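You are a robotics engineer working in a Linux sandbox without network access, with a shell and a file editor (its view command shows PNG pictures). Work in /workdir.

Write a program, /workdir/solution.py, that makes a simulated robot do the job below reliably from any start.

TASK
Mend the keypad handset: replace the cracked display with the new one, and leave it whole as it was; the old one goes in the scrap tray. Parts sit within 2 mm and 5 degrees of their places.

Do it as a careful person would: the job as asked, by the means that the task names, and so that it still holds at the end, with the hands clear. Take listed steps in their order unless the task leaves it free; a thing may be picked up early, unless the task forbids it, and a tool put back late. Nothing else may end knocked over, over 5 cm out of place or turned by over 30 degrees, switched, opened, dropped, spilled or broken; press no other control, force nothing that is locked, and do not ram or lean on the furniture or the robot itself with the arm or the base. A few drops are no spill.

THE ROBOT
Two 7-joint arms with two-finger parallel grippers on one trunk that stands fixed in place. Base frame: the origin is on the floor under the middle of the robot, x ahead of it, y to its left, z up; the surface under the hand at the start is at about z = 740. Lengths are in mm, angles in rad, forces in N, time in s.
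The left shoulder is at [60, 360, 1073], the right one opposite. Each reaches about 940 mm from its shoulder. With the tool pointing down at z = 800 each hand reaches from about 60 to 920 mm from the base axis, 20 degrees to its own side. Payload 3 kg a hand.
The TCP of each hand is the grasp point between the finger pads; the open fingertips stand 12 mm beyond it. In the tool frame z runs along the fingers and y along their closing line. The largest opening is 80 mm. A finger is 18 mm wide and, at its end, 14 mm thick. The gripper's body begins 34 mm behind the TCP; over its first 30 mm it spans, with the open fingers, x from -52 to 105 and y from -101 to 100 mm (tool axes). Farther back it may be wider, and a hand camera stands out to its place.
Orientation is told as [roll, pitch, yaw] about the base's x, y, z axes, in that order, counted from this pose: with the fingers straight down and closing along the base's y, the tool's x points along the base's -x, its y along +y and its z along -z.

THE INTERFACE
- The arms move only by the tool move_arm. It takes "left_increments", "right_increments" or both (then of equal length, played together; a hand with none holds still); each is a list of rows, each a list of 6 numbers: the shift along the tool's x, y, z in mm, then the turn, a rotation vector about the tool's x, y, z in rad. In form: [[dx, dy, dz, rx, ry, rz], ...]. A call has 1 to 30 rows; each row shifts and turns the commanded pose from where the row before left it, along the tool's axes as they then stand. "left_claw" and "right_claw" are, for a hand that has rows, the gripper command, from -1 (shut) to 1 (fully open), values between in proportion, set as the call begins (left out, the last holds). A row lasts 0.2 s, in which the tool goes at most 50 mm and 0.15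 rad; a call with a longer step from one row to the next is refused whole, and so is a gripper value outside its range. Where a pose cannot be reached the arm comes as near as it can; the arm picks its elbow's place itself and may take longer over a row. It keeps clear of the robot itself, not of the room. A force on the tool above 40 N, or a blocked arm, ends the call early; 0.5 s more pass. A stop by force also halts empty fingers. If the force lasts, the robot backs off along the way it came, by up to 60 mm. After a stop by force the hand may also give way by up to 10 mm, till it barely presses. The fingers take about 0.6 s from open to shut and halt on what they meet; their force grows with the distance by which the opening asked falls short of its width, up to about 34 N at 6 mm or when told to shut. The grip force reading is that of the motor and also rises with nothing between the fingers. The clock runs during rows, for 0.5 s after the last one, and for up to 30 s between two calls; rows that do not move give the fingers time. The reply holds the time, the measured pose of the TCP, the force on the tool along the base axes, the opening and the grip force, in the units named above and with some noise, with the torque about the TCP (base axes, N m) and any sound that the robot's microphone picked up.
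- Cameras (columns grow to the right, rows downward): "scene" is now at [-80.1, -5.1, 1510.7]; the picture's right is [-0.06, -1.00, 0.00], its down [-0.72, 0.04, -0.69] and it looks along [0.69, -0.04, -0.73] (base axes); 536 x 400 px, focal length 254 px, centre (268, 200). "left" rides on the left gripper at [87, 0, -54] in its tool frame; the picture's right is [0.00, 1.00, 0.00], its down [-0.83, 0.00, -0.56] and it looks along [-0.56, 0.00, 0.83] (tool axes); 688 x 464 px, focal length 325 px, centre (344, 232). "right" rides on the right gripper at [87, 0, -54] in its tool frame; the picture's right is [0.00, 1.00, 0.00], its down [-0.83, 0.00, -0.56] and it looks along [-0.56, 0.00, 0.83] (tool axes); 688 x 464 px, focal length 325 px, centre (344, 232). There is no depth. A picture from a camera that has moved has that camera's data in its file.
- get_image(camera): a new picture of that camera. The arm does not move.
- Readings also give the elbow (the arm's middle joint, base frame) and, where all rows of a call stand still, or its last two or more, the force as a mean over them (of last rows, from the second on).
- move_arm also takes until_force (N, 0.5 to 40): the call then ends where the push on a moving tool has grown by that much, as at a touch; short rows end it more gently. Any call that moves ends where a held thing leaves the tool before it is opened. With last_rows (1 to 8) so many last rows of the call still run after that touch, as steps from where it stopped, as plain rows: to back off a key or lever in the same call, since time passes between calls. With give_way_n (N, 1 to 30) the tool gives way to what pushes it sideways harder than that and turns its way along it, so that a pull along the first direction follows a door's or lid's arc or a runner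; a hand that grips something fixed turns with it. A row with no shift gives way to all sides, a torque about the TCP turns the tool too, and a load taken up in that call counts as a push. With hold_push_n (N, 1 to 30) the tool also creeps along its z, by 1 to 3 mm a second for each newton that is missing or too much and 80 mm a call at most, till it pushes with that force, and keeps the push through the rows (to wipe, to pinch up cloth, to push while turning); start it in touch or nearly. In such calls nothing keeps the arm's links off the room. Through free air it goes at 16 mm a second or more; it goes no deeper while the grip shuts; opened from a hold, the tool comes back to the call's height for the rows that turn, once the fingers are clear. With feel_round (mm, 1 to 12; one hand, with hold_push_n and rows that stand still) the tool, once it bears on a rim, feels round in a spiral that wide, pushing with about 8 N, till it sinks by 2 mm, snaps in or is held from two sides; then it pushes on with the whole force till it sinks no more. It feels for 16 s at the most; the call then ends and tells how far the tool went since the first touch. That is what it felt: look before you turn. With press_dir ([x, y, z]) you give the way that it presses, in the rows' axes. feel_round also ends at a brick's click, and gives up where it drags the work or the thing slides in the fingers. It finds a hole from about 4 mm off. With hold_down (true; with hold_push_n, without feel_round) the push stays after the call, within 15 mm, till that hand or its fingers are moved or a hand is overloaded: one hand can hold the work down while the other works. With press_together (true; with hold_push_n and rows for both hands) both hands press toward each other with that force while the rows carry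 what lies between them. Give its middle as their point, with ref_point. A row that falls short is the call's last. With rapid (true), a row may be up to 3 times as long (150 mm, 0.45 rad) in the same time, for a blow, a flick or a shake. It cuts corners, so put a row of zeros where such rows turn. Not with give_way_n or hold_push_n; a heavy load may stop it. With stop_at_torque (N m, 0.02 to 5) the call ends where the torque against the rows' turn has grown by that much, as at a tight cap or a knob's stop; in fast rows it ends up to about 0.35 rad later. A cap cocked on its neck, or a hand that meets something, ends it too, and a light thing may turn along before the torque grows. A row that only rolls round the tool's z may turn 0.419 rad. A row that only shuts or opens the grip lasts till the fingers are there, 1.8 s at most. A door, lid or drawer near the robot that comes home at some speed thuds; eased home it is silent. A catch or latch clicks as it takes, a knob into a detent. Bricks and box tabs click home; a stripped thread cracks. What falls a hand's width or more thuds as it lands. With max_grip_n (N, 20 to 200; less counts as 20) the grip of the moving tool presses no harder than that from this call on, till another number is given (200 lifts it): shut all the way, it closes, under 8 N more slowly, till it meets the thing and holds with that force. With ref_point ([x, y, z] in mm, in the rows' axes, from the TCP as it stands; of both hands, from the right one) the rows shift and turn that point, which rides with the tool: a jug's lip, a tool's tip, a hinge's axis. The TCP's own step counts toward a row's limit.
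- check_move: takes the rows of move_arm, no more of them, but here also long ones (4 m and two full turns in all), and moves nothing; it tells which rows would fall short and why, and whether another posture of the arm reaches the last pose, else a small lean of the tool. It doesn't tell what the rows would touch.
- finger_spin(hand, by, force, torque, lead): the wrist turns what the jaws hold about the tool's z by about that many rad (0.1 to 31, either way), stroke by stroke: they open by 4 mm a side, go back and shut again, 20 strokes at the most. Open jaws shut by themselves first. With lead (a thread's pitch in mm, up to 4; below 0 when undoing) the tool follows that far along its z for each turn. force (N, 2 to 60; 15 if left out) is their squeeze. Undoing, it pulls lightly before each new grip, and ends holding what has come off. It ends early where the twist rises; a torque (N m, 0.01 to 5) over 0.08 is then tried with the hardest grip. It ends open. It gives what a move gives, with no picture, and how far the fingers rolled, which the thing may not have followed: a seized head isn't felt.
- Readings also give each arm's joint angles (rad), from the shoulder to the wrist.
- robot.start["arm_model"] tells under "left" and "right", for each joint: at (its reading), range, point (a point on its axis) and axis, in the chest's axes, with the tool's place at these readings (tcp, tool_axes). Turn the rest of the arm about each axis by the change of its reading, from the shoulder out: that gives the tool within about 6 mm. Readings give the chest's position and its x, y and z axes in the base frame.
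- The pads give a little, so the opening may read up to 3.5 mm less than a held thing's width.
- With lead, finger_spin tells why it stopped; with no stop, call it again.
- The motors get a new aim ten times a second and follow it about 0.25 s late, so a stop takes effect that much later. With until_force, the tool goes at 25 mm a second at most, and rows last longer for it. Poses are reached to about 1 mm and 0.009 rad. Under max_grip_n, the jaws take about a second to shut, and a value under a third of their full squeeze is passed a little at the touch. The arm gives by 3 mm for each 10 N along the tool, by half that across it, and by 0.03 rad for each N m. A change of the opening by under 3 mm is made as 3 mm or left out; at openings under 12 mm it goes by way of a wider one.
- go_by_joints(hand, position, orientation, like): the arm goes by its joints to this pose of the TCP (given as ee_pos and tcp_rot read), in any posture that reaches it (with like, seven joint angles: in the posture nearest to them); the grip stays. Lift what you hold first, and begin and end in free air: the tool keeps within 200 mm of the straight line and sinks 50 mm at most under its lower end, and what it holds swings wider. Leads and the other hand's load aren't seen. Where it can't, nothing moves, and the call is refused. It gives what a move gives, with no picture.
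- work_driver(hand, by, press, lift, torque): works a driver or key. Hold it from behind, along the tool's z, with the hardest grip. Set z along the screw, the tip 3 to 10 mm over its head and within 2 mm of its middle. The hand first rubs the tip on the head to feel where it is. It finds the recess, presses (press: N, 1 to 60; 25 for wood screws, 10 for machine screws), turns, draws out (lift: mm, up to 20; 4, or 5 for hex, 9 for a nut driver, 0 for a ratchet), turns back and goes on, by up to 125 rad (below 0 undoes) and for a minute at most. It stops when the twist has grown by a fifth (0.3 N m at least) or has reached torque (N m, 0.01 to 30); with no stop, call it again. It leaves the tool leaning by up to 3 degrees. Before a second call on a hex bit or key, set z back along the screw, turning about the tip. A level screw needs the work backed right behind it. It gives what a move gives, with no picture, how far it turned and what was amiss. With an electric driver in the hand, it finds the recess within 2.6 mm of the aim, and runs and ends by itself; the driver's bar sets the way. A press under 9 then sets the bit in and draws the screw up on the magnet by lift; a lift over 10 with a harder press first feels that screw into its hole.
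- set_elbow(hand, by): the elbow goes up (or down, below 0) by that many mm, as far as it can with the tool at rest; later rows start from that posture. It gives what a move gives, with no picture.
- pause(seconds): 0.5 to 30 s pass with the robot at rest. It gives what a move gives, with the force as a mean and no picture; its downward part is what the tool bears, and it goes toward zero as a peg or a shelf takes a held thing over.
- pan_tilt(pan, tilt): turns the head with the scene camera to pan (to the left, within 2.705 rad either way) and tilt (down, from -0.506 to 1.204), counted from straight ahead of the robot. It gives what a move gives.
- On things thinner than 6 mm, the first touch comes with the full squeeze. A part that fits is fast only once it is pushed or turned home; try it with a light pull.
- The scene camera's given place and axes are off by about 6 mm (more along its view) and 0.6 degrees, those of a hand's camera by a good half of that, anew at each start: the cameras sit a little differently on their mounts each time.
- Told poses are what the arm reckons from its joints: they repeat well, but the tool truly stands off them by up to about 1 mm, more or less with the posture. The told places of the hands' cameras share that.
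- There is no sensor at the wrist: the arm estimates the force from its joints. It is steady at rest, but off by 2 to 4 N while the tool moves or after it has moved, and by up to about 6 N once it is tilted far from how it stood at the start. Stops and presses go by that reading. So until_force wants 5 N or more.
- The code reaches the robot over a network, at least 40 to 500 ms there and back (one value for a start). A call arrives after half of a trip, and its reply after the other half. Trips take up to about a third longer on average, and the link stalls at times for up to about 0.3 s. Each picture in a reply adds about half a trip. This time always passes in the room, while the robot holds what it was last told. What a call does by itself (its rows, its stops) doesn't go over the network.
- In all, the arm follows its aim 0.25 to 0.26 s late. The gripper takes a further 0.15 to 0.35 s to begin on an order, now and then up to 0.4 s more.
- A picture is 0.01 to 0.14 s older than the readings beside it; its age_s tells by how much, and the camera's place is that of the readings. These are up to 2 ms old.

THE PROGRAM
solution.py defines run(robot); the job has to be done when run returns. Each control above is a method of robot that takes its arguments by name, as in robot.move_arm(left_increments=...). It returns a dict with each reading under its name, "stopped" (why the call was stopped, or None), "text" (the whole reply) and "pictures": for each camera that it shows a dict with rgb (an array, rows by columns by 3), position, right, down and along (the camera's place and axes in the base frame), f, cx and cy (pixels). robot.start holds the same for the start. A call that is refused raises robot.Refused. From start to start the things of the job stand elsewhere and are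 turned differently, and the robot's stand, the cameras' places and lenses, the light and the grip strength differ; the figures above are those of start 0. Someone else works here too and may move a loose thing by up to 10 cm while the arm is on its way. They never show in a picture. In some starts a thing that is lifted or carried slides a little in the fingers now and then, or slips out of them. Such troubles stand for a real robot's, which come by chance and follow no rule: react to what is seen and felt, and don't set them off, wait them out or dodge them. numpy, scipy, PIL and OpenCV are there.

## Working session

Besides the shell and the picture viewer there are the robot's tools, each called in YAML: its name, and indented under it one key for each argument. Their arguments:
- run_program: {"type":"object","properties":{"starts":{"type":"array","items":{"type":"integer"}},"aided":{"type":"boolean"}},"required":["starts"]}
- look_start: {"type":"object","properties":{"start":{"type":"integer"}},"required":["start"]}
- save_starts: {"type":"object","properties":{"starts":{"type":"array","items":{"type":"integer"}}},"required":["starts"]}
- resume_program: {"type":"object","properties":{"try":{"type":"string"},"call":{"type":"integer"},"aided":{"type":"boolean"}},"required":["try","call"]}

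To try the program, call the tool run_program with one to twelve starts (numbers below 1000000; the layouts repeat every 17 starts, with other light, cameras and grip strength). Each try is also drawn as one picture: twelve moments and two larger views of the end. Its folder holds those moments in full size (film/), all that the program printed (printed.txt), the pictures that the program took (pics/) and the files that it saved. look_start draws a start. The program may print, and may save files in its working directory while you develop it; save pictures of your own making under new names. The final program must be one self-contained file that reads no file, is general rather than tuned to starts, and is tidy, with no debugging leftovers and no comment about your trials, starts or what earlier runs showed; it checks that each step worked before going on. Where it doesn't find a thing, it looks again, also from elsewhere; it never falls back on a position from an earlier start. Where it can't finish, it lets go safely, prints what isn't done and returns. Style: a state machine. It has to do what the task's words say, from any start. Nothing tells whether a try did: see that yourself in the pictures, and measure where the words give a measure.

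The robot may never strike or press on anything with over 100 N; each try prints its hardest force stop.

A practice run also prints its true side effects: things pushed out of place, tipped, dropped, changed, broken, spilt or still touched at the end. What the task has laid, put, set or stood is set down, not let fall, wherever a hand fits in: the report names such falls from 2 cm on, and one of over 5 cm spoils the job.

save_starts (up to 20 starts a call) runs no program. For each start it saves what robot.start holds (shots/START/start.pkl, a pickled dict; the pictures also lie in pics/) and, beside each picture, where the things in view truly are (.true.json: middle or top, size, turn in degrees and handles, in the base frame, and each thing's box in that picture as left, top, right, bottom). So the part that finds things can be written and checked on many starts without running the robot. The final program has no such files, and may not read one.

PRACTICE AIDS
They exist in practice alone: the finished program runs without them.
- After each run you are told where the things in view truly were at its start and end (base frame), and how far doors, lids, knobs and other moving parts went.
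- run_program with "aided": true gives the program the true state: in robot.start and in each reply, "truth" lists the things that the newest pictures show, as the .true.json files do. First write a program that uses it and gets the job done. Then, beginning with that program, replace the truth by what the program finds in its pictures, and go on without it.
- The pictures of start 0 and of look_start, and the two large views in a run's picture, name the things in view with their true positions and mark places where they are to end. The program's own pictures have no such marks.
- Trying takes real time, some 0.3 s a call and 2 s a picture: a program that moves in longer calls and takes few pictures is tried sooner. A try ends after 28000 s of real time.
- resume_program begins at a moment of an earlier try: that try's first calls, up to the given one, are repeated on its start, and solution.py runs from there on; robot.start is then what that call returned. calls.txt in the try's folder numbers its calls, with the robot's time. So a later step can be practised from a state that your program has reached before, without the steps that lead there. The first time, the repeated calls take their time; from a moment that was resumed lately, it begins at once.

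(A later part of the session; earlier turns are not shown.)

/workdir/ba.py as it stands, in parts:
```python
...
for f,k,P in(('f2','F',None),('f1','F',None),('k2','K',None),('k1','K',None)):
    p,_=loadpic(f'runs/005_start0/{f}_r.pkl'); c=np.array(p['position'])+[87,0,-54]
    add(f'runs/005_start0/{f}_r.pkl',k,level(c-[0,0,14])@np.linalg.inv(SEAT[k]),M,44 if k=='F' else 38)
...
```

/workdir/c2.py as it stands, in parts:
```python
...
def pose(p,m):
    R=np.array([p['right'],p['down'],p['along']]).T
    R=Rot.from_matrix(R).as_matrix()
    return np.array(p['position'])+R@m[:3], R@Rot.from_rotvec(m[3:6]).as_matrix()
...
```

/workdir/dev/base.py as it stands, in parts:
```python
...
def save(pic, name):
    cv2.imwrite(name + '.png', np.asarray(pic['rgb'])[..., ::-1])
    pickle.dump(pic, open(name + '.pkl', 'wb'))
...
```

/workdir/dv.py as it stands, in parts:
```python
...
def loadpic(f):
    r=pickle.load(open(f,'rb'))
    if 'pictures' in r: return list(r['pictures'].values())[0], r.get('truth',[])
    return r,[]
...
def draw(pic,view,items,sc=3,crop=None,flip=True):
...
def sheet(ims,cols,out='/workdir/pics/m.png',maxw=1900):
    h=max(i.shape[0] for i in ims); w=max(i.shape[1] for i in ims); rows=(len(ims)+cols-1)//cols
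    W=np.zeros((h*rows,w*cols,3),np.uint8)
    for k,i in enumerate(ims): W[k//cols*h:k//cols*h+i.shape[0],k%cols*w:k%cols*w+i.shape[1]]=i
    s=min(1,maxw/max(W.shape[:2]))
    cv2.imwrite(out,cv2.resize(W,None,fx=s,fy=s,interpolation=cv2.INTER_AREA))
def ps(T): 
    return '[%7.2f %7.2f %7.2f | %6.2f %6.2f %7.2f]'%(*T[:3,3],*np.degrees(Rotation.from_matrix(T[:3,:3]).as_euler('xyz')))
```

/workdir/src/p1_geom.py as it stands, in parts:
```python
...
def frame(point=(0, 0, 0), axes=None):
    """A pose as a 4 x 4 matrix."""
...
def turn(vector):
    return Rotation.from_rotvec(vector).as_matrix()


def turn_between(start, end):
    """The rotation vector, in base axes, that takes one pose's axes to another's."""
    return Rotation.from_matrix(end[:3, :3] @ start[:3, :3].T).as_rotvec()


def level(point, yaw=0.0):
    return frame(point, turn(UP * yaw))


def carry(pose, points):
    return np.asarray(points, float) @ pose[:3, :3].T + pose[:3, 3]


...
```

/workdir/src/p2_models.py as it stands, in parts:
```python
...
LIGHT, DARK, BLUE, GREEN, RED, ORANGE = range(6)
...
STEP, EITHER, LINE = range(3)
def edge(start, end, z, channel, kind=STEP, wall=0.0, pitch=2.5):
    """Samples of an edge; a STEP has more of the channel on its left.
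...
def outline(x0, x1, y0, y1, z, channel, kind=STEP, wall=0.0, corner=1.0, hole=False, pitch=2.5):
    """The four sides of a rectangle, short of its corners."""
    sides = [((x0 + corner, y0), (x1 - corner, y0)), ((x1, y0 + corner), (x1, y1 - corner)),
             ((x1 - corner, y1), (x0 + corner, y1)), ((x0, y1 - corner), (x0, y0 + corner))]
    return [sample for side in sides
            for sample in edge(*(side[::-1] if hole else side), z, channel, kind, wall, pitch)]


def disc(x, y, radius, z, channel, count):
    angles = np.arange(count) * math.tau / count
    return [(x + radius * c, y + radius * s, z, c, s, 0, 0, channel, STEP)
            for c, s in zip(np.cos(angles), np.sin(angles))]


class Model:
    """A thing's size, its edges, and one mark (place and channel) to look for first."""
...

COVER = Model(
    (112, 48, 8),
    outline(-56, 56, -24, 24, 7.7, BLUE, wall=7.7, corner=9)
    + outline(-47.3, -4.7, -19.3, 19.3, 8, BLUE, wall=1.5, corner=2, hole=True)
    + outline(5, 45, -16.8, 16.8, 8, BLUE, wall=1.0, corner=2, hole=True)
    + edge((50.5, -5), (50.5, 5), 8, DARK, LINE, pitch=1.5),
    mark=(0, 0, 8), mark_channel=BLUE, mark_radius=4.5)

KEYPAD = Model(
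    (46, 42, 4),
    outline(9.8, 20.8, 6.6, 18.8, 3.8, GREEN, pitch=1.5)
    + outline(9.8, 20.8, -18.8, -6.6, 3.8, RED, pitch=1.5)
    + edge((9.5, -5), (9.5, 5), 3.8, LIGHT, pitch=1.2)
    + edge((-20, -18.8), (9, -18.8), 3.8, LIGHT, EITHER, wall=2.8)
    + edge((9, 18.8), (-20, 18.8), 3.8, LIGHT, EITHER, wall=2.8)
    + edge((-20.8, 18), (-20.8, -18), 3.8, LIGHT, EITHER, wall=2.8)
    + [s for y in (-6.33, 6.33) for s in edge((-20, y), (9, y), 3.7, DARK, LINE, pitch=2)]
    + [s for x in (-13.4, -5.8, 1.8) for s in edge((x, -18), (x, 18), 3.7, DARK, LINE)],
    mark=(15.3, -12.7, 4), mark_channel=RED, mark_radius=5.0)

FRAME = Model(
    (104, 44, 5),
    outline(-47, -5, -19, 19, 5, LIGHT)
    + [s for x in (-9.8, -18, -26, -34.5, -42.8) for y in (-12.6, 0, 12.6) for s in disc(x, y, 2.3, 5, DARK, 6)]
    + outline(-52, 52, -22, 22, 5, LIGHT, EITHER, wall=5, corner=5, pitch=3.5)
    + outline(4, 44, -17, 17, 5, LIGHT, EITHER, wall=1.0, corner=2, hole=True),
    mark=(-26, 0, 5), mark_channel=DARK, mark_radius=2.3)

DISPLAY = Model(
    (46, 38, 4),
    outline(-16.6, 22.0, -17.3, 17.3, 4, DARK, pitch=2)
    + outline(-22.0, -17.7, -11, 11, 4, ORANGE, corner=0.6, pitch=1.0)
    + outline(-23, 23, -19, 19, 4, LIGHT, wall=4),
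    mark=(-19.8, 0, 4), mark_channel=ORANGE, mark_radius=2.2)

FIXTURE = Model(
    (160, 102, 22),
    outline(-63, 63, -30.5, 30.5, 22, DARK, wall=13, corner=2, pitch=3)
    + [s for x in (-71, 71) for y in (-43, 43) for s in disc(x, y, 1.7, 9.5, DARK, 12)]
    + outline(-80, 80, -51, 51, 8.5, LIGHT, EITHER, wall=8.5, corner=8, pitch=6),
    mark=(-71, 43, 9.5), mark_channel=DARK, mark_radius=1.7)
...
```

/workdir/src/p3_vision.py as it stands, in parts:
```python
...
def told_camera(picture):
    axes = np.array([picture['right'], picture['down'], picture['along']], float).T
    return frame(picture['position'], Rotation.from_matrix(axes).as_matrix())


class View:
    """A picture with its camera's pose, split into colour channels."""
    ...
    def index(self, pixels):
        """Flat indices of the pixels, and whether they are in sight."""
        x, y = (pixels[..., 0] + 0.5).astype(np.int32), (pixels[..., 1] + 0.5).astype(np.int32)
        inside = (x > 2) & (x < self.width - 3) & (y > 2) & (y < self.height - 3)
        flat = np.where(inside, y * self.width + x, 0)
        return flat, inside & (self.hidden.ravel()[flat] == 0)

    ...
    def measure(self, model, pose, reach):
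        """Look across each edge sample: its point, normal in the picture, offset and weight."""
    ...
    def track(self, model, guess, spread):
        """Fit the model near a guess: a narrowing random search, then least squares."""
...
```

```bash
cd /workdir && python - <<'E'
import re
s=open('src/p2_models.py').read()
a=s.index('COVER = Model(')
s=s[:a]+'''COVER = Model(
    (112, 48, 8),
    outline(-56, 56, -24, 24, 7.5, BLUE, wall=7.4, corner=9)
    + outline(-47.7, -4.3, -19.7, 19.7, 8, BLUE, wall=1.4, corner=2, hole=True)
    + outline(4.9, 44.8, -16.9, 16.9, 8, BLUE, corner=2, hole=True)
    + edge((50, -5), (50, 5), 8, DARK, LINE, pitch=1.5),
    mark=(0, 0, 8), mark_channel=BLUE, mark_radius=4.5)

KEYPAD = Model(
    (46, 42, 4),
    outline(9.35, 20.7, 6.75, 18.75, 3.95, GREEN, pitch=1.5)
    + outline(9.35, 20.7, -18.75, -6.75, 3.95, RED, pitch=1.5)
    + edge((8.85, -5), (8.85, 5), 3.95, LIGHT, pitch=1.2)
    + edge((-20, -18.75), (9, -18.75), 3.95, LIGHT, EITHER, wall=2)
    + edge((9, 18.75), (-20, 18.75), 3.95, LIGHT, EITHER, wall=2)
    + edge((-20.85, 18), (-20.85, -18), 3.95, LIGHT, EITHER, wall=2)
    + [s for y in (-6.35, 6.35) for s in edge((-20, y), (9, y), 3.95, DARK, LINE, pitch=2)]
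    + [s for x in (-13.7, -6.1, 1.5) for s in edge((x, -18), (x, 18), 3.95, DARK, LINE)],
    mark=(15, -12.75, 4), mark_channel=RED, mark_radius=5.0)

FRAME = Model(
    (104, 44, 5),
    outline(-47.2, -5, -19.1, 19.1, 5, LIGHT)
    + [s for x in np.linspace(-43.12, -10.04, 5) for y in (-12.55, 0, 12.55) for s in disc(x, y, 2.35, 5, DARK, 6)]
    + outline(-52, 52, -22, 22, 5, LIGHT, EITHER, wall=5.1, corner=5, pitch=3.5)
    + outline(3.95, 43.95, -17, 17, 5, LIGHT, EITHER, wall=0.3, corner=2, hole=True),
    mark=(-26.6, 0, 5), mark_channel=DARK, mark_radius=2.3)

DISPLAY = Model(
    (46, 38, 4),
    outline(-17.3, 21.3, -17.4, 17.4, 4, DARK, pitch=2)
    + outline(-22.7, -18.7, -10.9, 10.9, 4.15, ORANGE, corner=0.6, pitch=1.0)
    + outline(-23, 23, -19.05, 19.05, 4, LIGHT, wall=4.3),
    mark=(-20.7, 0, 4), mark_channel=ORANGE, mark_radius=2.2)

FIXTURE = Model(
    (160, 102, 22),
    outline(-63.9, 63.9, -30.8, 30.8, 21.3, DARK, wall=12.65, corner=2, pitch=3)
    + [s for x in (-71, 71) for y in (-43, 43) for s in disc(x, y, 1.52, 9.6, DARK, 12)]
    + outline(-79, 79, -51.2, 51.2, 8.2, LIGHT, EITHER, wall=8.5, corner=8, pitch=6))

CIRCUIT = outline(-54.3, 54.3, -22.35, 22.35, 29, GREEN, corner=9, pitch=3)

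TRAY = Model(
    (100, 130, 26), outline(-50, 50, -65, 65, 26, ORANGE, wall=26, corner=10, pitch=4),
    mark=(0, 0, 4), mark_channel=ORANGE, mark_radius=45, grain=3.0)

BOARD = Model(
    (100, 90, 4), outline(-50, 50, -45, 45, 4, RED, wall=4, corner=10, pitch=4),
    mark=(0, 0, 4), mark_channel=RED, mark_radius=45, grain=3.0)


'''
open('src/p2_models.py','w').write(s)
E
cat > t2.py <<'E'
from dv import *
from scipy.optimize import least_squares
th,ob=pickle.load(open('ba.pkl','rb'))
ob=ob[:15]
tc=[told_camera(loadpic(f)[0]) for f,*_ in ob]; rel=[np.linalg.inv(c)@T for f,k,T,c in ob]
def res(v):
    M=frame(v[:3],turn(v[3:6])); F=level(v[6:9],v[9]); o=[]
    for c,r in zip(tc,rel):
        T=c@M@r; o+=[*(carry(T,[0,0,30])-carry(F,[0,0,30]))/.3,*turn_between(F,T)/.004]
    return np.array(o)
r=least_squares(res,np.r_[np.zeros(6),664,-85,740,0],loss='soft_l1'); print(r.x.round(4)); print(r.fun.reshape(-1,6).std(0)); np.save('m1.npy',r.x[:6])
st=pickle.load(open('shots/0/start.pkl','rb'))
for s in range(17):
  st=pickle.load(open(f'shots/{s}/start.pkl','rb'))
  for side in('left','right'):
    tool=frame(st[side+'_ee_pos'],Rotation.from_euler('xyz',st[side+'_tcp_rot']).as_matrix()@FINGERS_DOWN)
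    C=np.linalg.inv(tool)@told_camera(st['pictures'][side])
    if s<4: print(s,side,ps(C),st[side+'_finger_gap'])
print(st['pictures']['left'].keys(),st['pictures']['left']['position'],st['pictures']['left']['right'])
ims=[]
for f,box in(('runs/005_start0/dtop_r.pkl',0),('runs/007_start1/v06.pkl',0),('runs/007_start2/v06.pkl',0),('runs/007_start3/v06.pkl',0)):
    p,_=loadpic(f); im=np.asarray(p['rgb'])[::-1,::-1,::-1]
    ims.append(cv2.resize(im[0:170,100:590],None,fx=3.8,fy=3.8,interpolation=cv2.INTER_CUBIC))
sheet(ims[:3],1)
E
python t2.py
```

```text
[ 1.633000e+00  8.335000e-01 -2.776300e+00 -4.500000e-03 -1.300000e-03
  3.000000e-04  6.642450e+02 -8.519970e+01  7.399271e+02  6.000000e-04]
[0.77900336 0.68615503 0.67096429 0.91632194 0.60885733 0.40180293]
0 left [  86.90    0.80  -53.80 | -34.20  -0.04   90.01] 80.1
0 right [  86.20    0.70  -53.60 | -34.15  -0.03   90.03] 80.1
1 left [  86.90   -1.17  -53.90 | -34.25  -0.01   90.02] 79.9
1 right [  87.10   -0.07  -53.60 | -34.28   0.00   90.03] 79.9
2 left [  87.10   -1.27  -53.50 | -34.22   0.02   89.97] 79.9
2 right [  87.10    0.17  -53.30 | -34.24   0.00   89.98] 79.9
3 left [  87.00   -0.87  -53.90 | -34.22   0.05   89.85] 80.0
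3 right [  86.90   -0.30  -53.40 | -34.27  -0.05   89.86] 80.0
dict_keys(['position', 'right', 'down', 'along', 'f', 'cx', 'cy', 'age_s', 'rgb']) [ 390.1  305.8 1130.8] [ 0.0013  1.     -0.001 ]
```

View /workdir/pics/m.png

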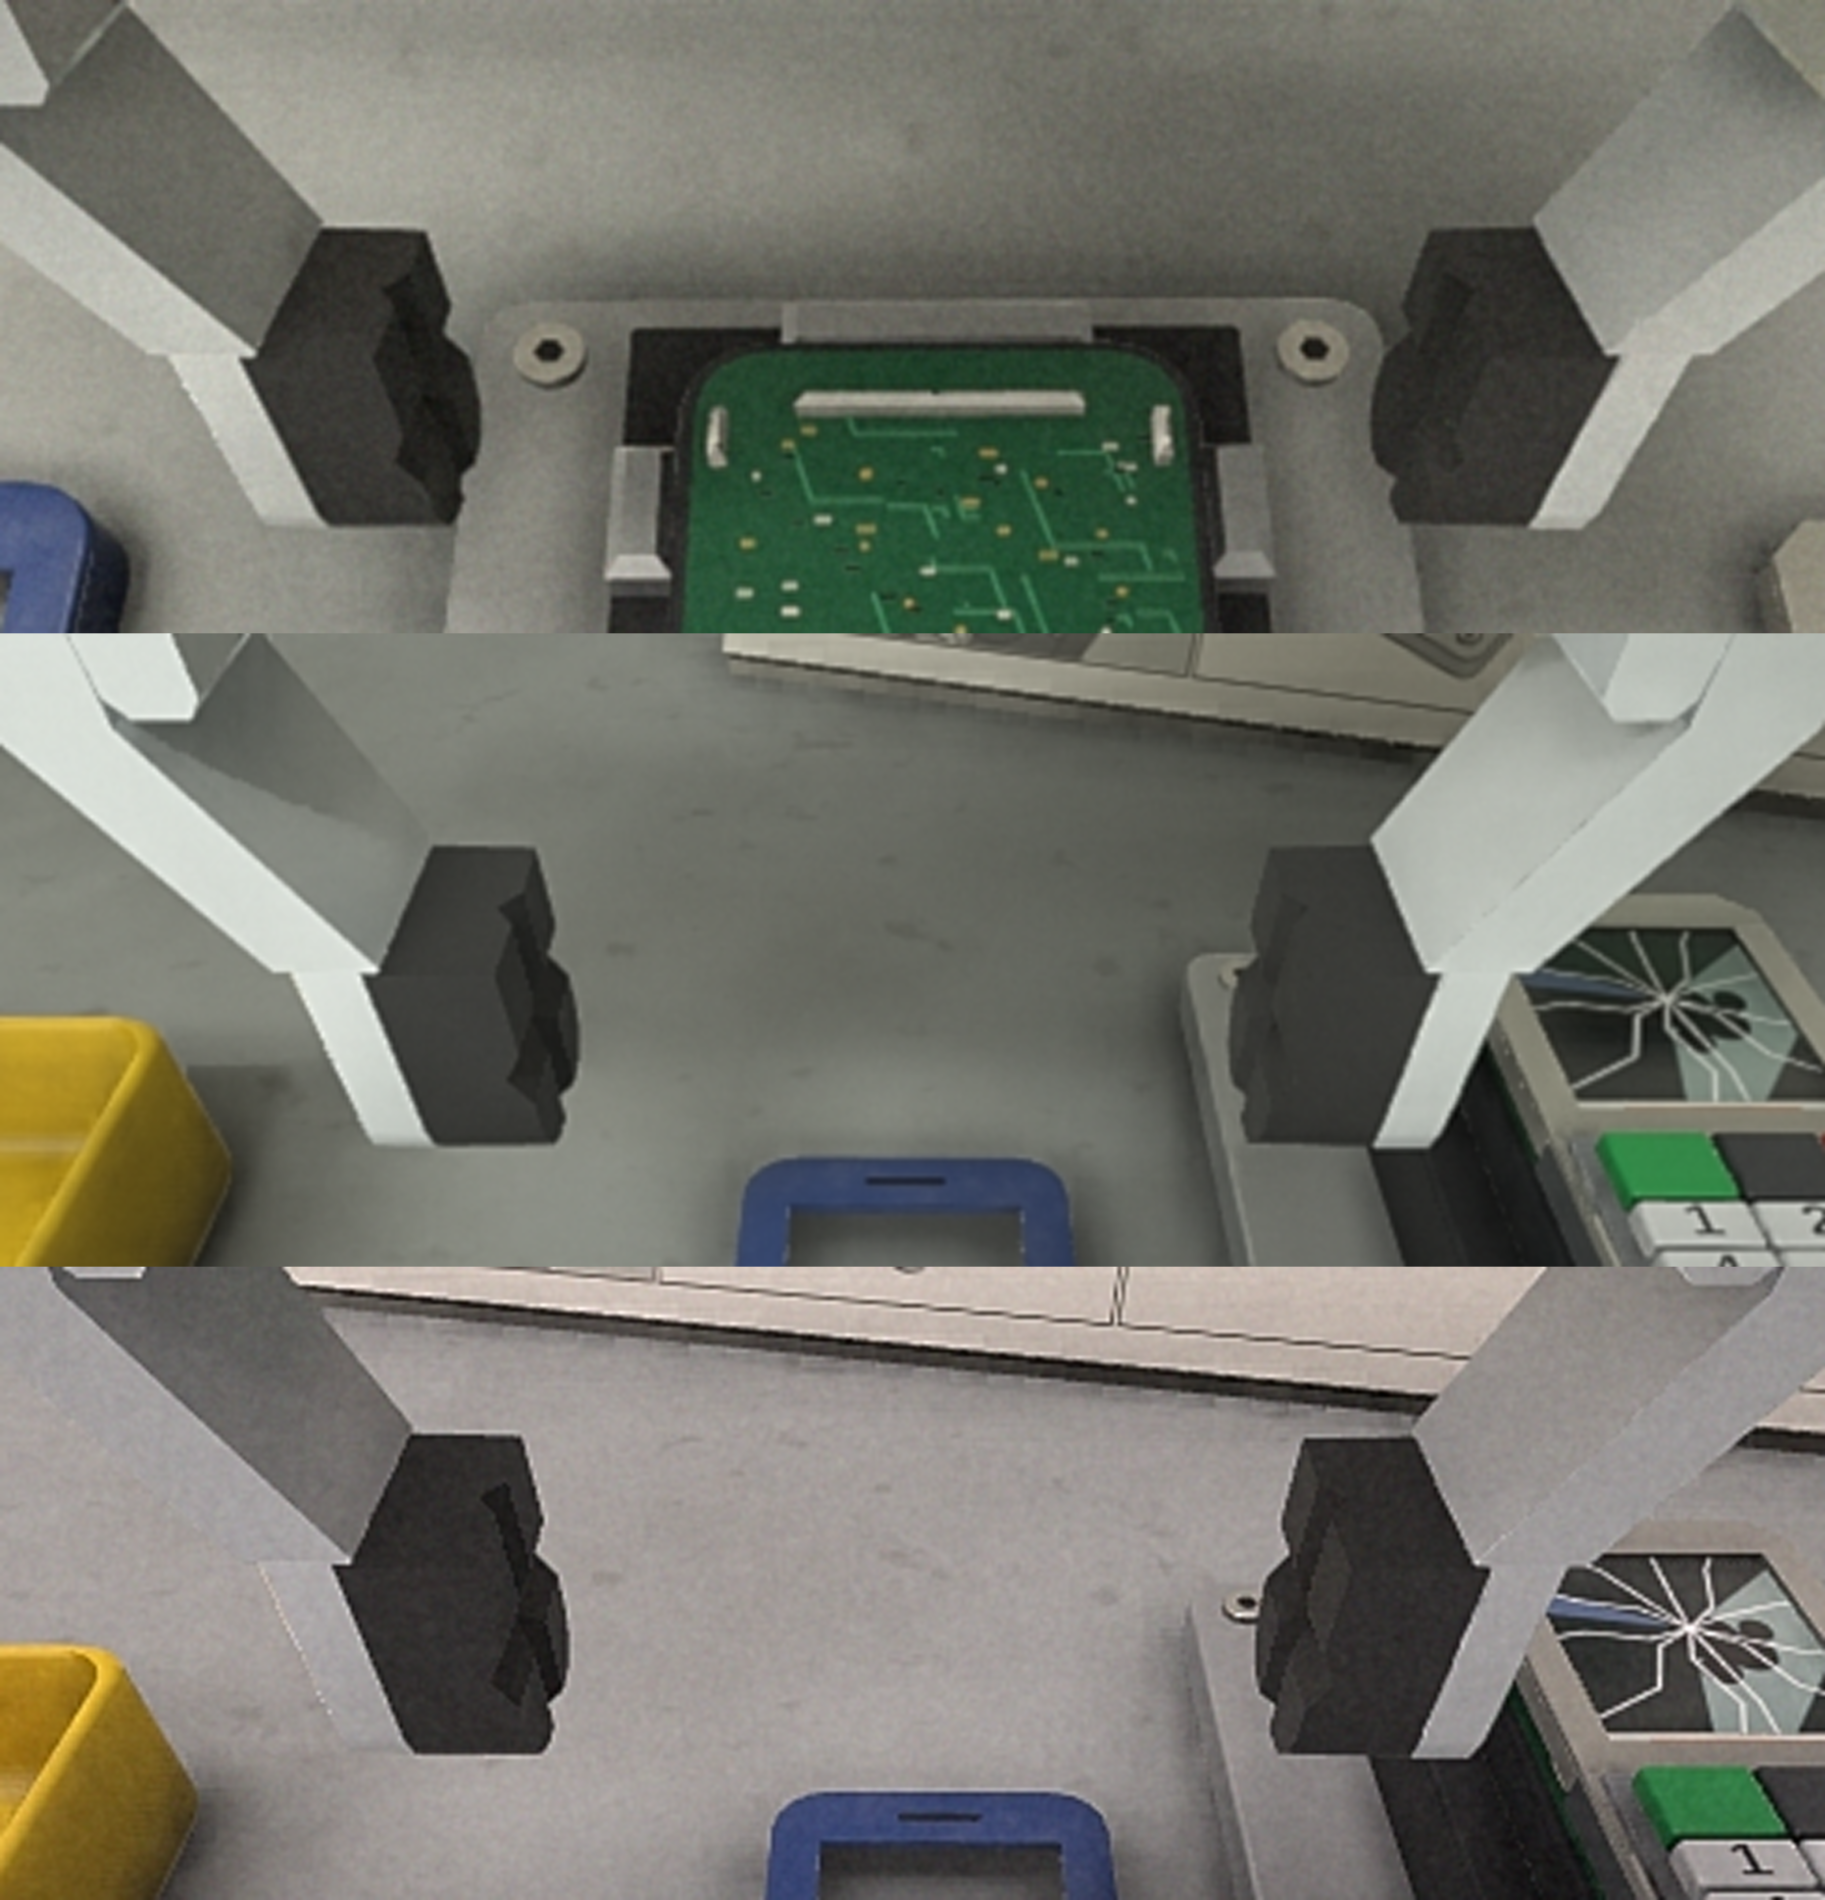

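```bash
cd /workdir && cat > t3.py <<'E'
from dv import *
m1=np.load('m1.npy'); M=frame(m1[:3],turn(m1[3:]))
st=pickle.load(open('shots/0/start.pkl','rb'))
def tool(r,side): return frame(r[side+'_ee_pos'],Rotation.from_euler('xyz',r[side+'_tcp_rot']).as_matrix()@FINGERS_DOWN)
C0=np.linalg.inv(tool(st,'right'))@told_camera(st['pictures']['right'])
PF=frame((0,0,0),np.array([[0,0,1],[0,-1,0],[1,0,0]],float).T)
def pads(z0,z1,yo):
    s=[]
    s+=edge((z0+1,yo),(z1-1,yo),9,DARK,pitch=1)[::1] if 0 else []
    s+=edge((z1-1,yo),(z0+1,yo),9,DARK,pitch=1)+edge((z0+1,-yo),(z1-1,-yo),9,DARK,pitch=1)
    s+=edge((z1,yo-7),(z1,yo-1),9,DARK,pitch=.6)+edge((z1,-yo+1),(z1,-yo+7),9,DARK,pitch=.6)
    s+=edge((z0,yo-1),(z0,yo-7),-9,DARK,pitch=.6)+edge((z0,-yo+7),(z0,-yo+1),-9,DARK,pitch=.6)
    return Model((1,1,1),s)
p,_=loadpic('runs/005_start0/dtop_r.pkl')
v=View(p,C0@M)
for name,uv in(('far top',(100+370/3.8,228/3.8)),('near bottom',(100+390/3.8,524/3.8)),('outer top',(100+245/3.8,358/3.8)),('outer bot',(100+330/3.8,524/3.8)),('outer topR',(100+1618/3.8,356/3.8)),('outer botR',(100+1530/3.8,524/3.8)),('far outer',(100+322/3.8,229/3.8))):
    px=np.array([687.5-uv[0],463.5-uv[1]]); d=v.camera[:3,:3]@np.r_[(px-v.middle)/325,1]; c=v.camera[:3,3]
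    x=-9 if 'far' in name else 9
    print(name,(c+d*(x-c[0])/d[0]).round(2))
E
python t3.py
```

```text
far top [-9.   45.37 -5.9 ]
near bottom [ 9.   44.34  7.87]
outer top [ 9.   49.25 -6.39]
outer bot [ 9.   49.05  7.87]
outer topR [  9.   -45.55  -6.59]
outer botR [  9.   -45.3    7.83]
far outer [-9.   49.12 -5.82]
```

```bash
cd /workdir && cat dev/e4.py | head -60; grep -n "gap" runs/005_start0/printed.txt | awk '{print $3, $(NF-4), $(NF-3), $(NF-5)}' | head -0; cat > t3.py <<'E'
from dv import *
m1=np.load('m1.npy'); M=frame(m1[:3],turn(m1[3:]))
st=pickle.load(open('shots/0/start.pkl','rb'))
def tool(r,side): return frame(r[side+'_ee_pos'],Rotation.from_euler('xyz',r[side+'_tcp_rot']).as_matrix()@FINGERS_DOWN)
C0=np.linalg.inv(tool(st,'right'))@told_camera(st['pictures']['right'])
PF=frame((0,0,0),np.array([[0,0,1],[0,-1,0],[1,0,0]],float).T)
def pads(z0,z1,yo,xw=9):
    s=edge((z1-1,yo),(z0+1,yo),xw,DARK,pitch=1)+edge((z0+1,-yo),(z1-1,-yo),xw,DARK,pitch=1)
    s+=edge((z1,yo-6),(z1,yo-1),xw,DARK,pitch=.6)+edge((z1,-yo+1),(z1,-yo+6),xw,DARK,pitch=.6)
    s+=edge((z0,yo-1),(z0,yo-6),-xw,DARK,pitch=.6)+edge((z0,-yo+6),(z0,-yo+1),-xw,DARK,pitch=.6)
    return Model((1,1,1),s)
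ims=[]
for f,w in(('dtop',80),('atop',80),('k0',None),('f0',None),('d0',None),('k2',None),('f2',None)):
    p,_=loadpic(f'runs/005_start0/{f}_r.pkl'); v=View(p,C0@M)
    best=max(((v.track(pads(-6.2,7.9,yo),PF@frame((0,-1.85,0)),[.5,.5,.5,.002,.002,.002]),yo) for yo in np.arange(24,49,1.)),key=lambda r:r[0].match)
    r,yo=best; T=PF@frame((0,-1.85,0))
    for i in range(3):
        m=pads(-6.2,7.9,yo); P,ac,off,wt,seen=v.measure(m,T,4); k=v.focal/carry(np.linalg.inv(v.camera),P)[:,2]; o=off/k
        yo+=np.median(o[:12])/2+np.median(o[12:24])/2
    print(f,round(yo,2),[round(float(np.median(x)),2) for x in np.split(o,[12,24,32,40,48])],round(r.match,2))
    ims.append(draw(p,v,[(m,T)],3,'auto'))
sheet(ims,2)
E
python t3.py; grep -o "gap [0-9.]*" runs/005_start0/printed.txt | uniq | tr '\n' ' '
```

```text
def run(robot):
    sh={'last':robot.start}
    L,Rr=Arm(robot,'left',sh),Arm(robot,'right',sh)
    def shot(name,cams=('right',)):
        for c in cams:
            r=robot.get_image(camera=c)
            save(r['pictures'][c],name+'_'+c[0])
        pt(r)
    def views(n):
        Rr.cam_to([640,-85,860],rot(0,0.3,0)); shot(n+'top')
        Rr.go([664,-85,840],rot())
        Rr.cam_to([664,-180,830],rot(0,-0.2,1.57)); shot(n+'side')
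        Rr.go([664,-85,840],rot())
    def claw(w): return w/40-1
    def lift(x,y,z):
        for dz in (2,4,6,10): Rr.go([x,y,z+dz],step=1,hold=2)
        Rr.go([x,y,830],hold=2)
    def put(x,y,z,w):
        Rr.go([x,y,830]); Rr.go([x,y,z+5],hold=2)
        Rr.go([x,y,z-5],step=1,until_force=5)
        Rr.go(Rr.p,claw=claw(w),hold=6)
        Rr.go([x,y,800],hold=2)
    L.go([450,400,1050])
    Rr.go([664,-85,850],hold=3,claw=0.6)
    Rr.go([664,-85,800],hold=3)
    Rr.go([664,-85,783],step=5,hold=3)
    r=Rr.go([664,-85,783],claw=-1,hold=8)
    lift(664,-85,783)
    put(664,30,754,64); shot('p1')
    Rr.go([664,30,840],claw=1)
    views('a')
    Rr.go([638,-85,800],claw=claw(56),hold=3)
    Rr.go([638,-85,786.8],step=4,hold=3); shot('k0')
    Rr.go([638,-85,786.8],claw=-1,hold=8,max_grip_n=20); shot('k1')
    lift(638,-85,787); shot('k2')
    put(520,-60,753,56); shot('p2')
    Rr.go([520,-60,840],claw=1)
    views('b')
    Rr.go([664,-85,800],claw=claw(58),hold=3)
    Rr.go([664,-85,783.3],step=4,hold=3); shot('f0')
    Rr.go([664,-85,783.3],claw=-1,hold=8,max_grip_n=200); shot('f1')
    lift(664,-85,783.3); shot('f2')
    put(664,-200,754,58); shot('p3')
    Rr.go([664,-200,840],claw=1)
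    views('c')
    Rr.go([688,-85,800],claw=claw(50),hold=3)
    Rr.go([688,-85,782],step=4,hold=3); shot('d0')
    Rr.go([688,-85,782],claw=-1,hold=8); shot('d1')
    lift(688,-85,782); shot('d2')
    put(649,185,757,50); shot('p4')
    Rr.go([649,185,840],claw=1)
    views('d')
dtop 47.49 [-0.21, 0.19, 0.82, 1.0, -0.63, -0.69] 1.0
atop 47.93 [0.08, -0.08, 0.83, 1.0, -0.64, -0.69] 1.0
k0 35.98 [0.09, -0.09, 0.83, 1.02, -0.68, -0.68] 1.0
f0 37.1 [0.19, -0.19, 0.81, 1.01, -0.66, -0.68] 1.0
d0 32.99 [0.07, -0.07, 0.82, 1.02, -0.67, -0.69] 0.96
k2 26.78 [0.27, -0.27, 0.8, 1.01, -0.02, -0.69] 0.89
f2 29.64 [-0.08, -0.05, 0.79, 1.01, -0.68, -0.68] 1.0
gap 80.1 gap 63.9 gap 47.3 gap 64.3 gap 80.1 gap 55.9 gap 43.0 gap 37.1 gap 56.1 gap 80.1 gap 58.0 gap 43.4 gap 58.5 gap 80.1 gap 50.0 gap 36.7 gap 49.8 gap 79.7 
```

```bash
cd /workdir && cat >> src/p2_models.py <<'E'
# The edges of the two open finger pads, in axes whose z points toward the camera.
PAD_AXES = frame(axes=np.array([[0, 0, -1], [0, -1, 0], [-1, 0, 0]]))
PADS = Model(
    (1, 1, 1),
    edge((8, 48), (-4.5, 48), 9, DARK, pitch=1) + edge((-4.5, -48), (8, -48), 9, DARK, pitch=1)
    + edge((9.05, 42), (9.05, 47), 9, DARK, pitch=0.6) + edge((9.05, -47), (9.05, -42), 9, DARK, pitch=0.6)
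    + edge((-5.45, 47), (-5.45, 42), -9, DARK, pitch=0.6) + edge((-5.45, -42), (-5.45, -47), -9, DARK, pitch=0.6))


E
cat > t4.py <<'E'
from dv import *
def grip(r,side): return frame(r[side+'_ee_pos'],Rotation.from_euler('xyz',r[side+'_tcp_rot']).as_matrix())
for s in range(17):
  st=pickle.load(open(f'shots/{s}/start.pkl','rb'))
  for side in('left','right'):
    p=st['pictures'][side]; C=np.linalg.inv(grip(st,side))@told_camera(p)
    v=View(p,C); r=v.track(PADS,PAD_AXES,[3,3,3,.004,.004,.004])
    print(s,side,ps(r.pose@np.linalg.inv(PAD_AXES)),round(r.match,2),C[:3,3].round(1))
E
python t4.py
```

```text
0 left [  -1.14   -0.15   -1.84 |  -0.28   0.09    0.08] 0.95 [-86.9   0.8  53.8]
0 right [  -1.02   -0.80   -2.21 |  -0.04   0.03   -0.01] 0.77 [-86.2   0.7  53.6]
1 left [   1.83    1.42    0.30 |  -0.02   0.09    0.10] 0.93 [-86.9  -1.2  53.9]
1 right [  -0.86    0.36   -1.29 |   0.00   0.10    0.03] 0.95 [-87.1  -0.1  53.6]
2 left [  -0.67   -1.18    0.63 |   0.05   0.04    0.01] 0.84 [-87.1  -1.3  53.5]
2 right [  -3.87    0.03    3.10 |   0.11   0.15   -0.12] 0.93 [-87.1   0.2  53.3]
3 left [   2.62   -3.58   -3.21 |  -0.36   0.01    0.10] 0.79 [-87.   -0.9  53.9]
3 right [  -5.57   -4.60    2.20 |  -0.04   0.09   -0.04] 0.89 [-86.9  -0.3  53.4]
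4 left [  -7.40   -2.78    6.43 |   0.15   0.02   -0.07] 0.71 [-87.1  -0.7  53.7]
4 right [  -0.80   -3.14   -3.78 |   0.11  -0.02   -0.08] 0.71 [-87.1  -0.1  53.6]
5 left [   2.53   -0.47    2.01 |   0.23   0.02   -0.09] 0.75 [-85.7  -1.5  53.9]
5 right [  -1.13    3.23    1.84 |   0.15   0.07   -0.05] 0.88 [-87.   -0.7  53.5]
6 left [   0.45   -0.90   -3.68 |   0.17   0.01   -0.03] 0.84 [-85.9   1.   53.7]
6 right [  -2.28   -1.75   -4.37 |  -0.12  -0.00    0.07] 0.73 [-86.2  -0.1  53.4]
7 left [  -9.97    2.18    9.18 |  -0.10   0.08   -0.03] 0.95 [-88.    0.   53.8]
7 right [  -3.97   -0.57    1.07 |   0.04   0.07   -0.17] 0.82 [-86.8   0.7  53.6]
8 left [  -0.58    1.67    0.14 |   0.05   0.03   -0.11] 0.91 [-85.7  -1.4  54.1]
8 right [  -3.92    0.58    2.49 |   0.15   0.10   -0.01] 0.88 [-86.7  -0.4  53.8]
9 left [  -1.38    0.20   -2.74 |   0.04  -0.01   -0.01] 0.71 [-86.2   1.2  53.6]
9 right [  -5.13   -5.71    5.53 |   0.21   0.16   -0.17] 0.98 [-85.9   0.1  53.4]
10 left [  -4.78   -3.28    6.62 |   0.22   0.02   -0.04] 0.8 [-85.4   1.1  53.7]
10 right [   0.30    1.92   -0.29 |   0.02   0.07   -0.08] 0.89 [-85.8  -0.1  53.7]
11 left [  -3.08   -0.47    1.91 |   0.12   0.13   -0.05] 0.98 [-85.3  -0.6  53.8]
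11 right [  -3.81   -0.66    4.68 |  -0.06   0.19    0.01] 1.0 [-86.7  -0.7  53.7]
12 left [  -2.43   -4.79    1.48 |   0.06   0.03   -0.13] 0.93 [-86.4  -0.9  53.7]
12 right [  -1.84    4.46   -4.70 |  -0.06  -0.02    0.02] 0.71 [-87.   -0.1  53.4]
13 left [  -6.43    2.60    3.17 |  -0.07   0.06    0.13] 0.86 [-87.8   0.3  53.9]
13 right [   0.82   -0.91   -0.99 |   0.00   0.15   -0.06] 0.96 [-86.9   0.5  53.5]
14 left [  -2.68    0.81    4.03 |   0.08  -0.02   -0.07] 0.84 [-85.4  -0.   53.7]
14 right [  -1.09   -1.13    4.47 |   0.12   0.11    0.02] 0.98 [-86.1  -0.6  53.7]
15 left [  -1.58    3.45    3.83 |   0.01   0.06    0.01] 0.95 [-86.3   1.5  53.7]
15 right [   2.87    6.18   -6.99 |  -0.16   0.04    0.08] 0.71 [-85.7   0.3  53. ]
16 left [  -2.62    0.01    1.33 |   0.11   0.08    0.04] 0.84 [-87.2   0.4  53.8]
16 right [   1.36   -2.84   -0.53 |  -0.03   0.06    0.19] 0.95 [-86.4   0.6  53.5]
```

```bash
cd /workdir && cat > t5.py <<'E'
from dv import *
from scipy.optimize import least_squares
def grip(r,side): return frame(r[side+'_ee_pos'],Rotation.from_euler('xyz',r[side+'_tcp_rot']).as_matrix())
lay={1:(614,-35),2:(714,-35),3:(664,15),4:(664,-85),5:(714,15),7:(714,65),8:(664,-135),9:(714,-35)}
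ims=[]
for s,xy in lay.items():
    st=pickle.load(open(f'shots/{s}/start.pkl','rb'))
    side=pickle.load(open(f'runs/007_start{s}/v01.pkl','rb'))['side']
    p=st['pictures'][side]; C=np.linalg.inv(grip(st,side))@told_camera(p)
    v=View(p,C); r=v.track(PADS,PAD_AXES,[3,3,3,.004,.004,.004]); D=r.pose@np.linalg.inv(PAD_AXES)
    ims.append(draw(p,v,[(PADS,r.pose)],2,'auto'))
    M=np.linalg.inv(C)@np.linalg.inv(D)@C
    print(s,side,ps(D))
    for f in ('start','v01','v02','v07','v13'):
        p=st['pictures'][side] if f=='start' else loadpic(f'runs/007_start{s}/{f}.pkl')[0]
        v=View(p,told_camera(p)@M); F=level([*xy,740])
        r=v.track(FIXTURE,F,[4,4,4,.01,.01,.01])
        m,o={'start':(COVER,(0,0,29)),'v01':(COVER,(0,0,29)),'v02':(COVER,(0,0,29)),'v07':(KEYPAD,(-26,0,34)),'v13':(DISPLAY,(24,0,29))}[f]
        r2=v.track(m,F@frame(o),[4,4,4,.01,.01,.01])
        print('   ',f.ljust(5),ps(np.linalg.inv(F)@r.pose),round(r.match,2),ps(np.linalg.inv(F@frame(o))@r2.pose),round(r2.match,2))
sheet(ims,2)
E
python t5.py
```

```text
1 right [  -0.86    0.36   -1.29 |   0.00   0.10    0.03]
    start [   4.62    0.12   -2.40 |  -0.63  -0.72   -0.57] 0.8 [   3.12   -1.98    0.74 |  -0.15   0.06   -0.27] 0.96
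    v01   [   2.16   -1.00   -0.66 |  -0.06  -0.08   -0.21] 0.85 [   2.08   -0.94   -0.60 |   0.00   0.01   -0.25] 0.94
    v02   [   2.47   -0.83   -0.48 |   0.05  -0.31   -0.21] 0.6 [   2.39   -0.78   -0.77 |  -0.12  -0.09   -0.27] 0.79
    v07   [   2.41   -1.02   -0.03 |   0.04  -0.17   -0.18] 0.84 [   2.44   -0.15   -0.36 |  -0.19  -0.10   -0.45] 0.98
    v13   [   2.54   -0.69   -0.53 |   0.06  -0.13   -0.18] 0.9 [   2.20   -0.80   -0.42 |   0.04  -0.30   -0.19] 0.92
2 right [  -3.87    0.03    3.10 |   0.11   0.15   -0.12]
    start [   0.34    1.74   -0.29 |   0.00   0.09    0.41] 0.73 [  -0.00    1.30    0.25 |   0.09   0.20    0.12] 0.96
    v01   [   2.30    1.06   -0.30 |   0.12  -0.09    0.34] 0.86 [   2.31    1.00   -0.40 |   0.14   0.03    0.31] 0.93
    v02   [   1.34    0.72   -0.26 |   0.06  -0.30    0.42] 0.56 [   1.41    0.67   -0.62 |   0.11  -0.05    0.40] 0.76
    v07   [   1.47    0.85   -0.24 |   0.12  -0.04    0.33] 0.83 [   1.49    0.08   -0.39 |   0.12   0.22    0.43] 0.95
    v13   [   1.85    1.18    0.28 |   0.07  -0.06    0.37] 0.87 [   1.50    1.25    0.44 |   0.11  -0.17    0.34] 0.93
3 left [   2.62   -3.58   -3.21 |  -0.36   0.01    0.10]
    start [  -1.79    6.33   11.19 |  -1.62   1.36   -0.28] 0.67 [   5.02    1.75   -0.12 |   0.10   0.46    0.40] 0.97
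    v01   [   3.20    0.94   -0.66 |  -0.04  -0.07    0.48] 0.82 [   2.98    0.97   -0.50 |  -0.10   0.18    0.47] 0.93
    v02   [   3.16    1.02   -0.33 |   0.06  -0.22    0.50] 0.53 [   3.02    1.07   -0.46 |   0.04   0.06    0.45] 0.78
    v07   [   3.04    0.95   -0.48 |  -0.02  -0.11    0.50] 0.83 [   3.00    0.17   -0.56 |  -0.21   0.36    0.60] 0.92
    v13   [   2.92    0.58   -0.51 |  -0.07  -0.22    0.49] 0.88 [   2.57    0.80   -0.24 |   0.05  -0.11    0.36] 0.92
4 right [  -0.80   -3.14   -3.78 |   0.11  -0.02   -0.08]
    start [   5.31    3.38   -2.18 |   0.26  -0.60    0.22] 0.88 [   6.42    4.20   -4.33 |  -0.00  -0.27   -0.12] 0.89
    v01   [   2.57   -0.19   -0.97 |   0.24  -0.37    0.36] 0.8 [   2.20   -0.33   -0.65 |   0.39   0.11    0.34] 0.88
    v02   [   2.48   -0.48   -0.77 |   0.17  -0.50    0.29] 0.53 [   2.22   -0.45   -0.87 |   0.27  -0.16    0.34] 0.71
    v07   [   2.84   -0.20   -0.82 |   0.29  -0.32    0.39] 0.8 [   2.41   -0.45   -0.71 |   0.09   0.17    0.31] 0.92
    v13   [   2.53   -0.47   -0.87 |   0.27  -0.39    0.37] 0.89 [   1.82   -0.47   -0.22 |   0.41  -0.30    0.31] 0.93
5 left [   2.53   -0.47    2.01 |   0.23   0.02   -0.09]
    start [  -0.15   -2.47    3.58 |  -0.17   0.16   -0.70] 0.7 [   2.11   -3.55   -0.07 |   0.31  -0.45    0.10] 0.9
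    v01   [   2.24   -0.37   -0.78 |  -0.22  -0.11   -0.46] 0.76 [   2.06   -0.21   -0.65 |  -0.07   0.13   -0.50] 0.92
    v02   [   1.97   -0.06   -0.42 |  -0.29  -0.29   -0.46] 0.54 [   1.87    0.02   -0.62 |  -0.12  -0.02   -0.42] 0.8
    v07   [   2.20   -0.30   -0.81 |  -0.21  -0.09   -0.45] 0.79 [   1.97    0.12   -0.67 |  -0.44   0.26   -0.52] 0.92
    v13   [   2.33   -0.17   -0.43 |  -0.17  -0.21   -0.46] 0.82 [   1.87   -0.26    0.03 |  -0.24  -0.22   -0.37] 0.92
7 left [  -9.97    2.18    9.18 |  -0.10   0.08   -0.03]
    start [   2.95    0.67    1.57 |   0.38  -0.05    0.13] 0.76 [   3.13    0.32    1.43 |  -0.05  -0.15    0.26] 1.0
    v01   [   1.84   -0.65   -0.39 |  -0.12  -0.30    0.16] 0.78 [   1.76   -0.57   -0.47 |  -0.01  -0.18    0.15] 0.94
    v02   [   1.91   -0.44   -0.19 |  -0.13  -0.47    0.17] 0.46 [   1.95    0.23   -0.50 |  -0.31  -0.34    0.08] 0.7
    v07   [   2.16   -0.52   -0.43 |  -0.10  -0.30    0.17] 0.78 [   1.99   -0.18   -0.66 |  -0.16   0.03    0.08] 0.93
    v13   [   1.96   -0.67   -0.26 |  -0.11  -0.42    0.15] 0.75 [   2.52   -0.61    0.37 |  -0.03  -1.68   -0.25] 0.45
8 right [  -3.92    0.58    2.49 |   0.15   0.10   -0.01]
    start [   2.45   -2.15   -0.36 |  -0.30   0.01   -0.32] 0.78 [   4.20   -1.35   -2.37 |  -0.32  -0.10   -0.83] 0.82
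    v01   [   1.68   -0.10   -1.00 |  -0.23  -0.07   -0.43] 0.8 [   1.60    0.01   -0.90 |  -0.05   0.18   -0.47] 0.92
    v02   [   1.71   -0.17   -1.00 |  -0.29  -0.24   -0.46] 0.56 [   1.76   -0.09   -1.26 |  -0.09  -0.01   -0.39] 0.79
    v07   [   1.77   -0.30   -0.95 |  -0.18  -0.07   -0.42] 0.82 [   1.76    0.09   -0.98 |  -0.28   0.40   -0.44] 0.93
    v13   [   1.96    0.06   -1.15 |  -0.26  -0.10   -0.42] 0.9 [   1.59   -0.01   -0.90 |  -0.05  -0.12   -0.40] 0.92
9 right [  -5.13   -5.71    5.53 |   0.21   0.16   -0.17]
    start [   2.66   -0.11   -1.83 |  -0.07  -0.08   -0.04] 0.66 [   2.12   -0.48   -1.10 |  -0.02   0.10   -0.34] 0.82
    v01   [   1.52   -0.49   -0.82 |  -0.02  -0.01   -0.04] 0.8 [   1.50   -0.45   -0.84 |   0.08   0.21   -0.03] 0.94
    v02   [   1.46   -0.57   -0.51 |   0.20  -0.39   -0.10] 0.47 [   1.53   -0.38   -1.07 |  -0.19   0.07   -0.10] 0.8
    v07   [   1.29   -0.45   -0.98 |  -0.09   0.01   -0.06] 0.79 [   1.41   -0.13   -1.01 |  -0.12   0.30   -0.14] 0.96
    v13   [   1.47   -0.48   -0.90 |  -0.08  -0.06   -0.05] 0.86 [   1.23   -0.49   -0.78 |  -0.05  -0.06   -0.07] 0.91
```

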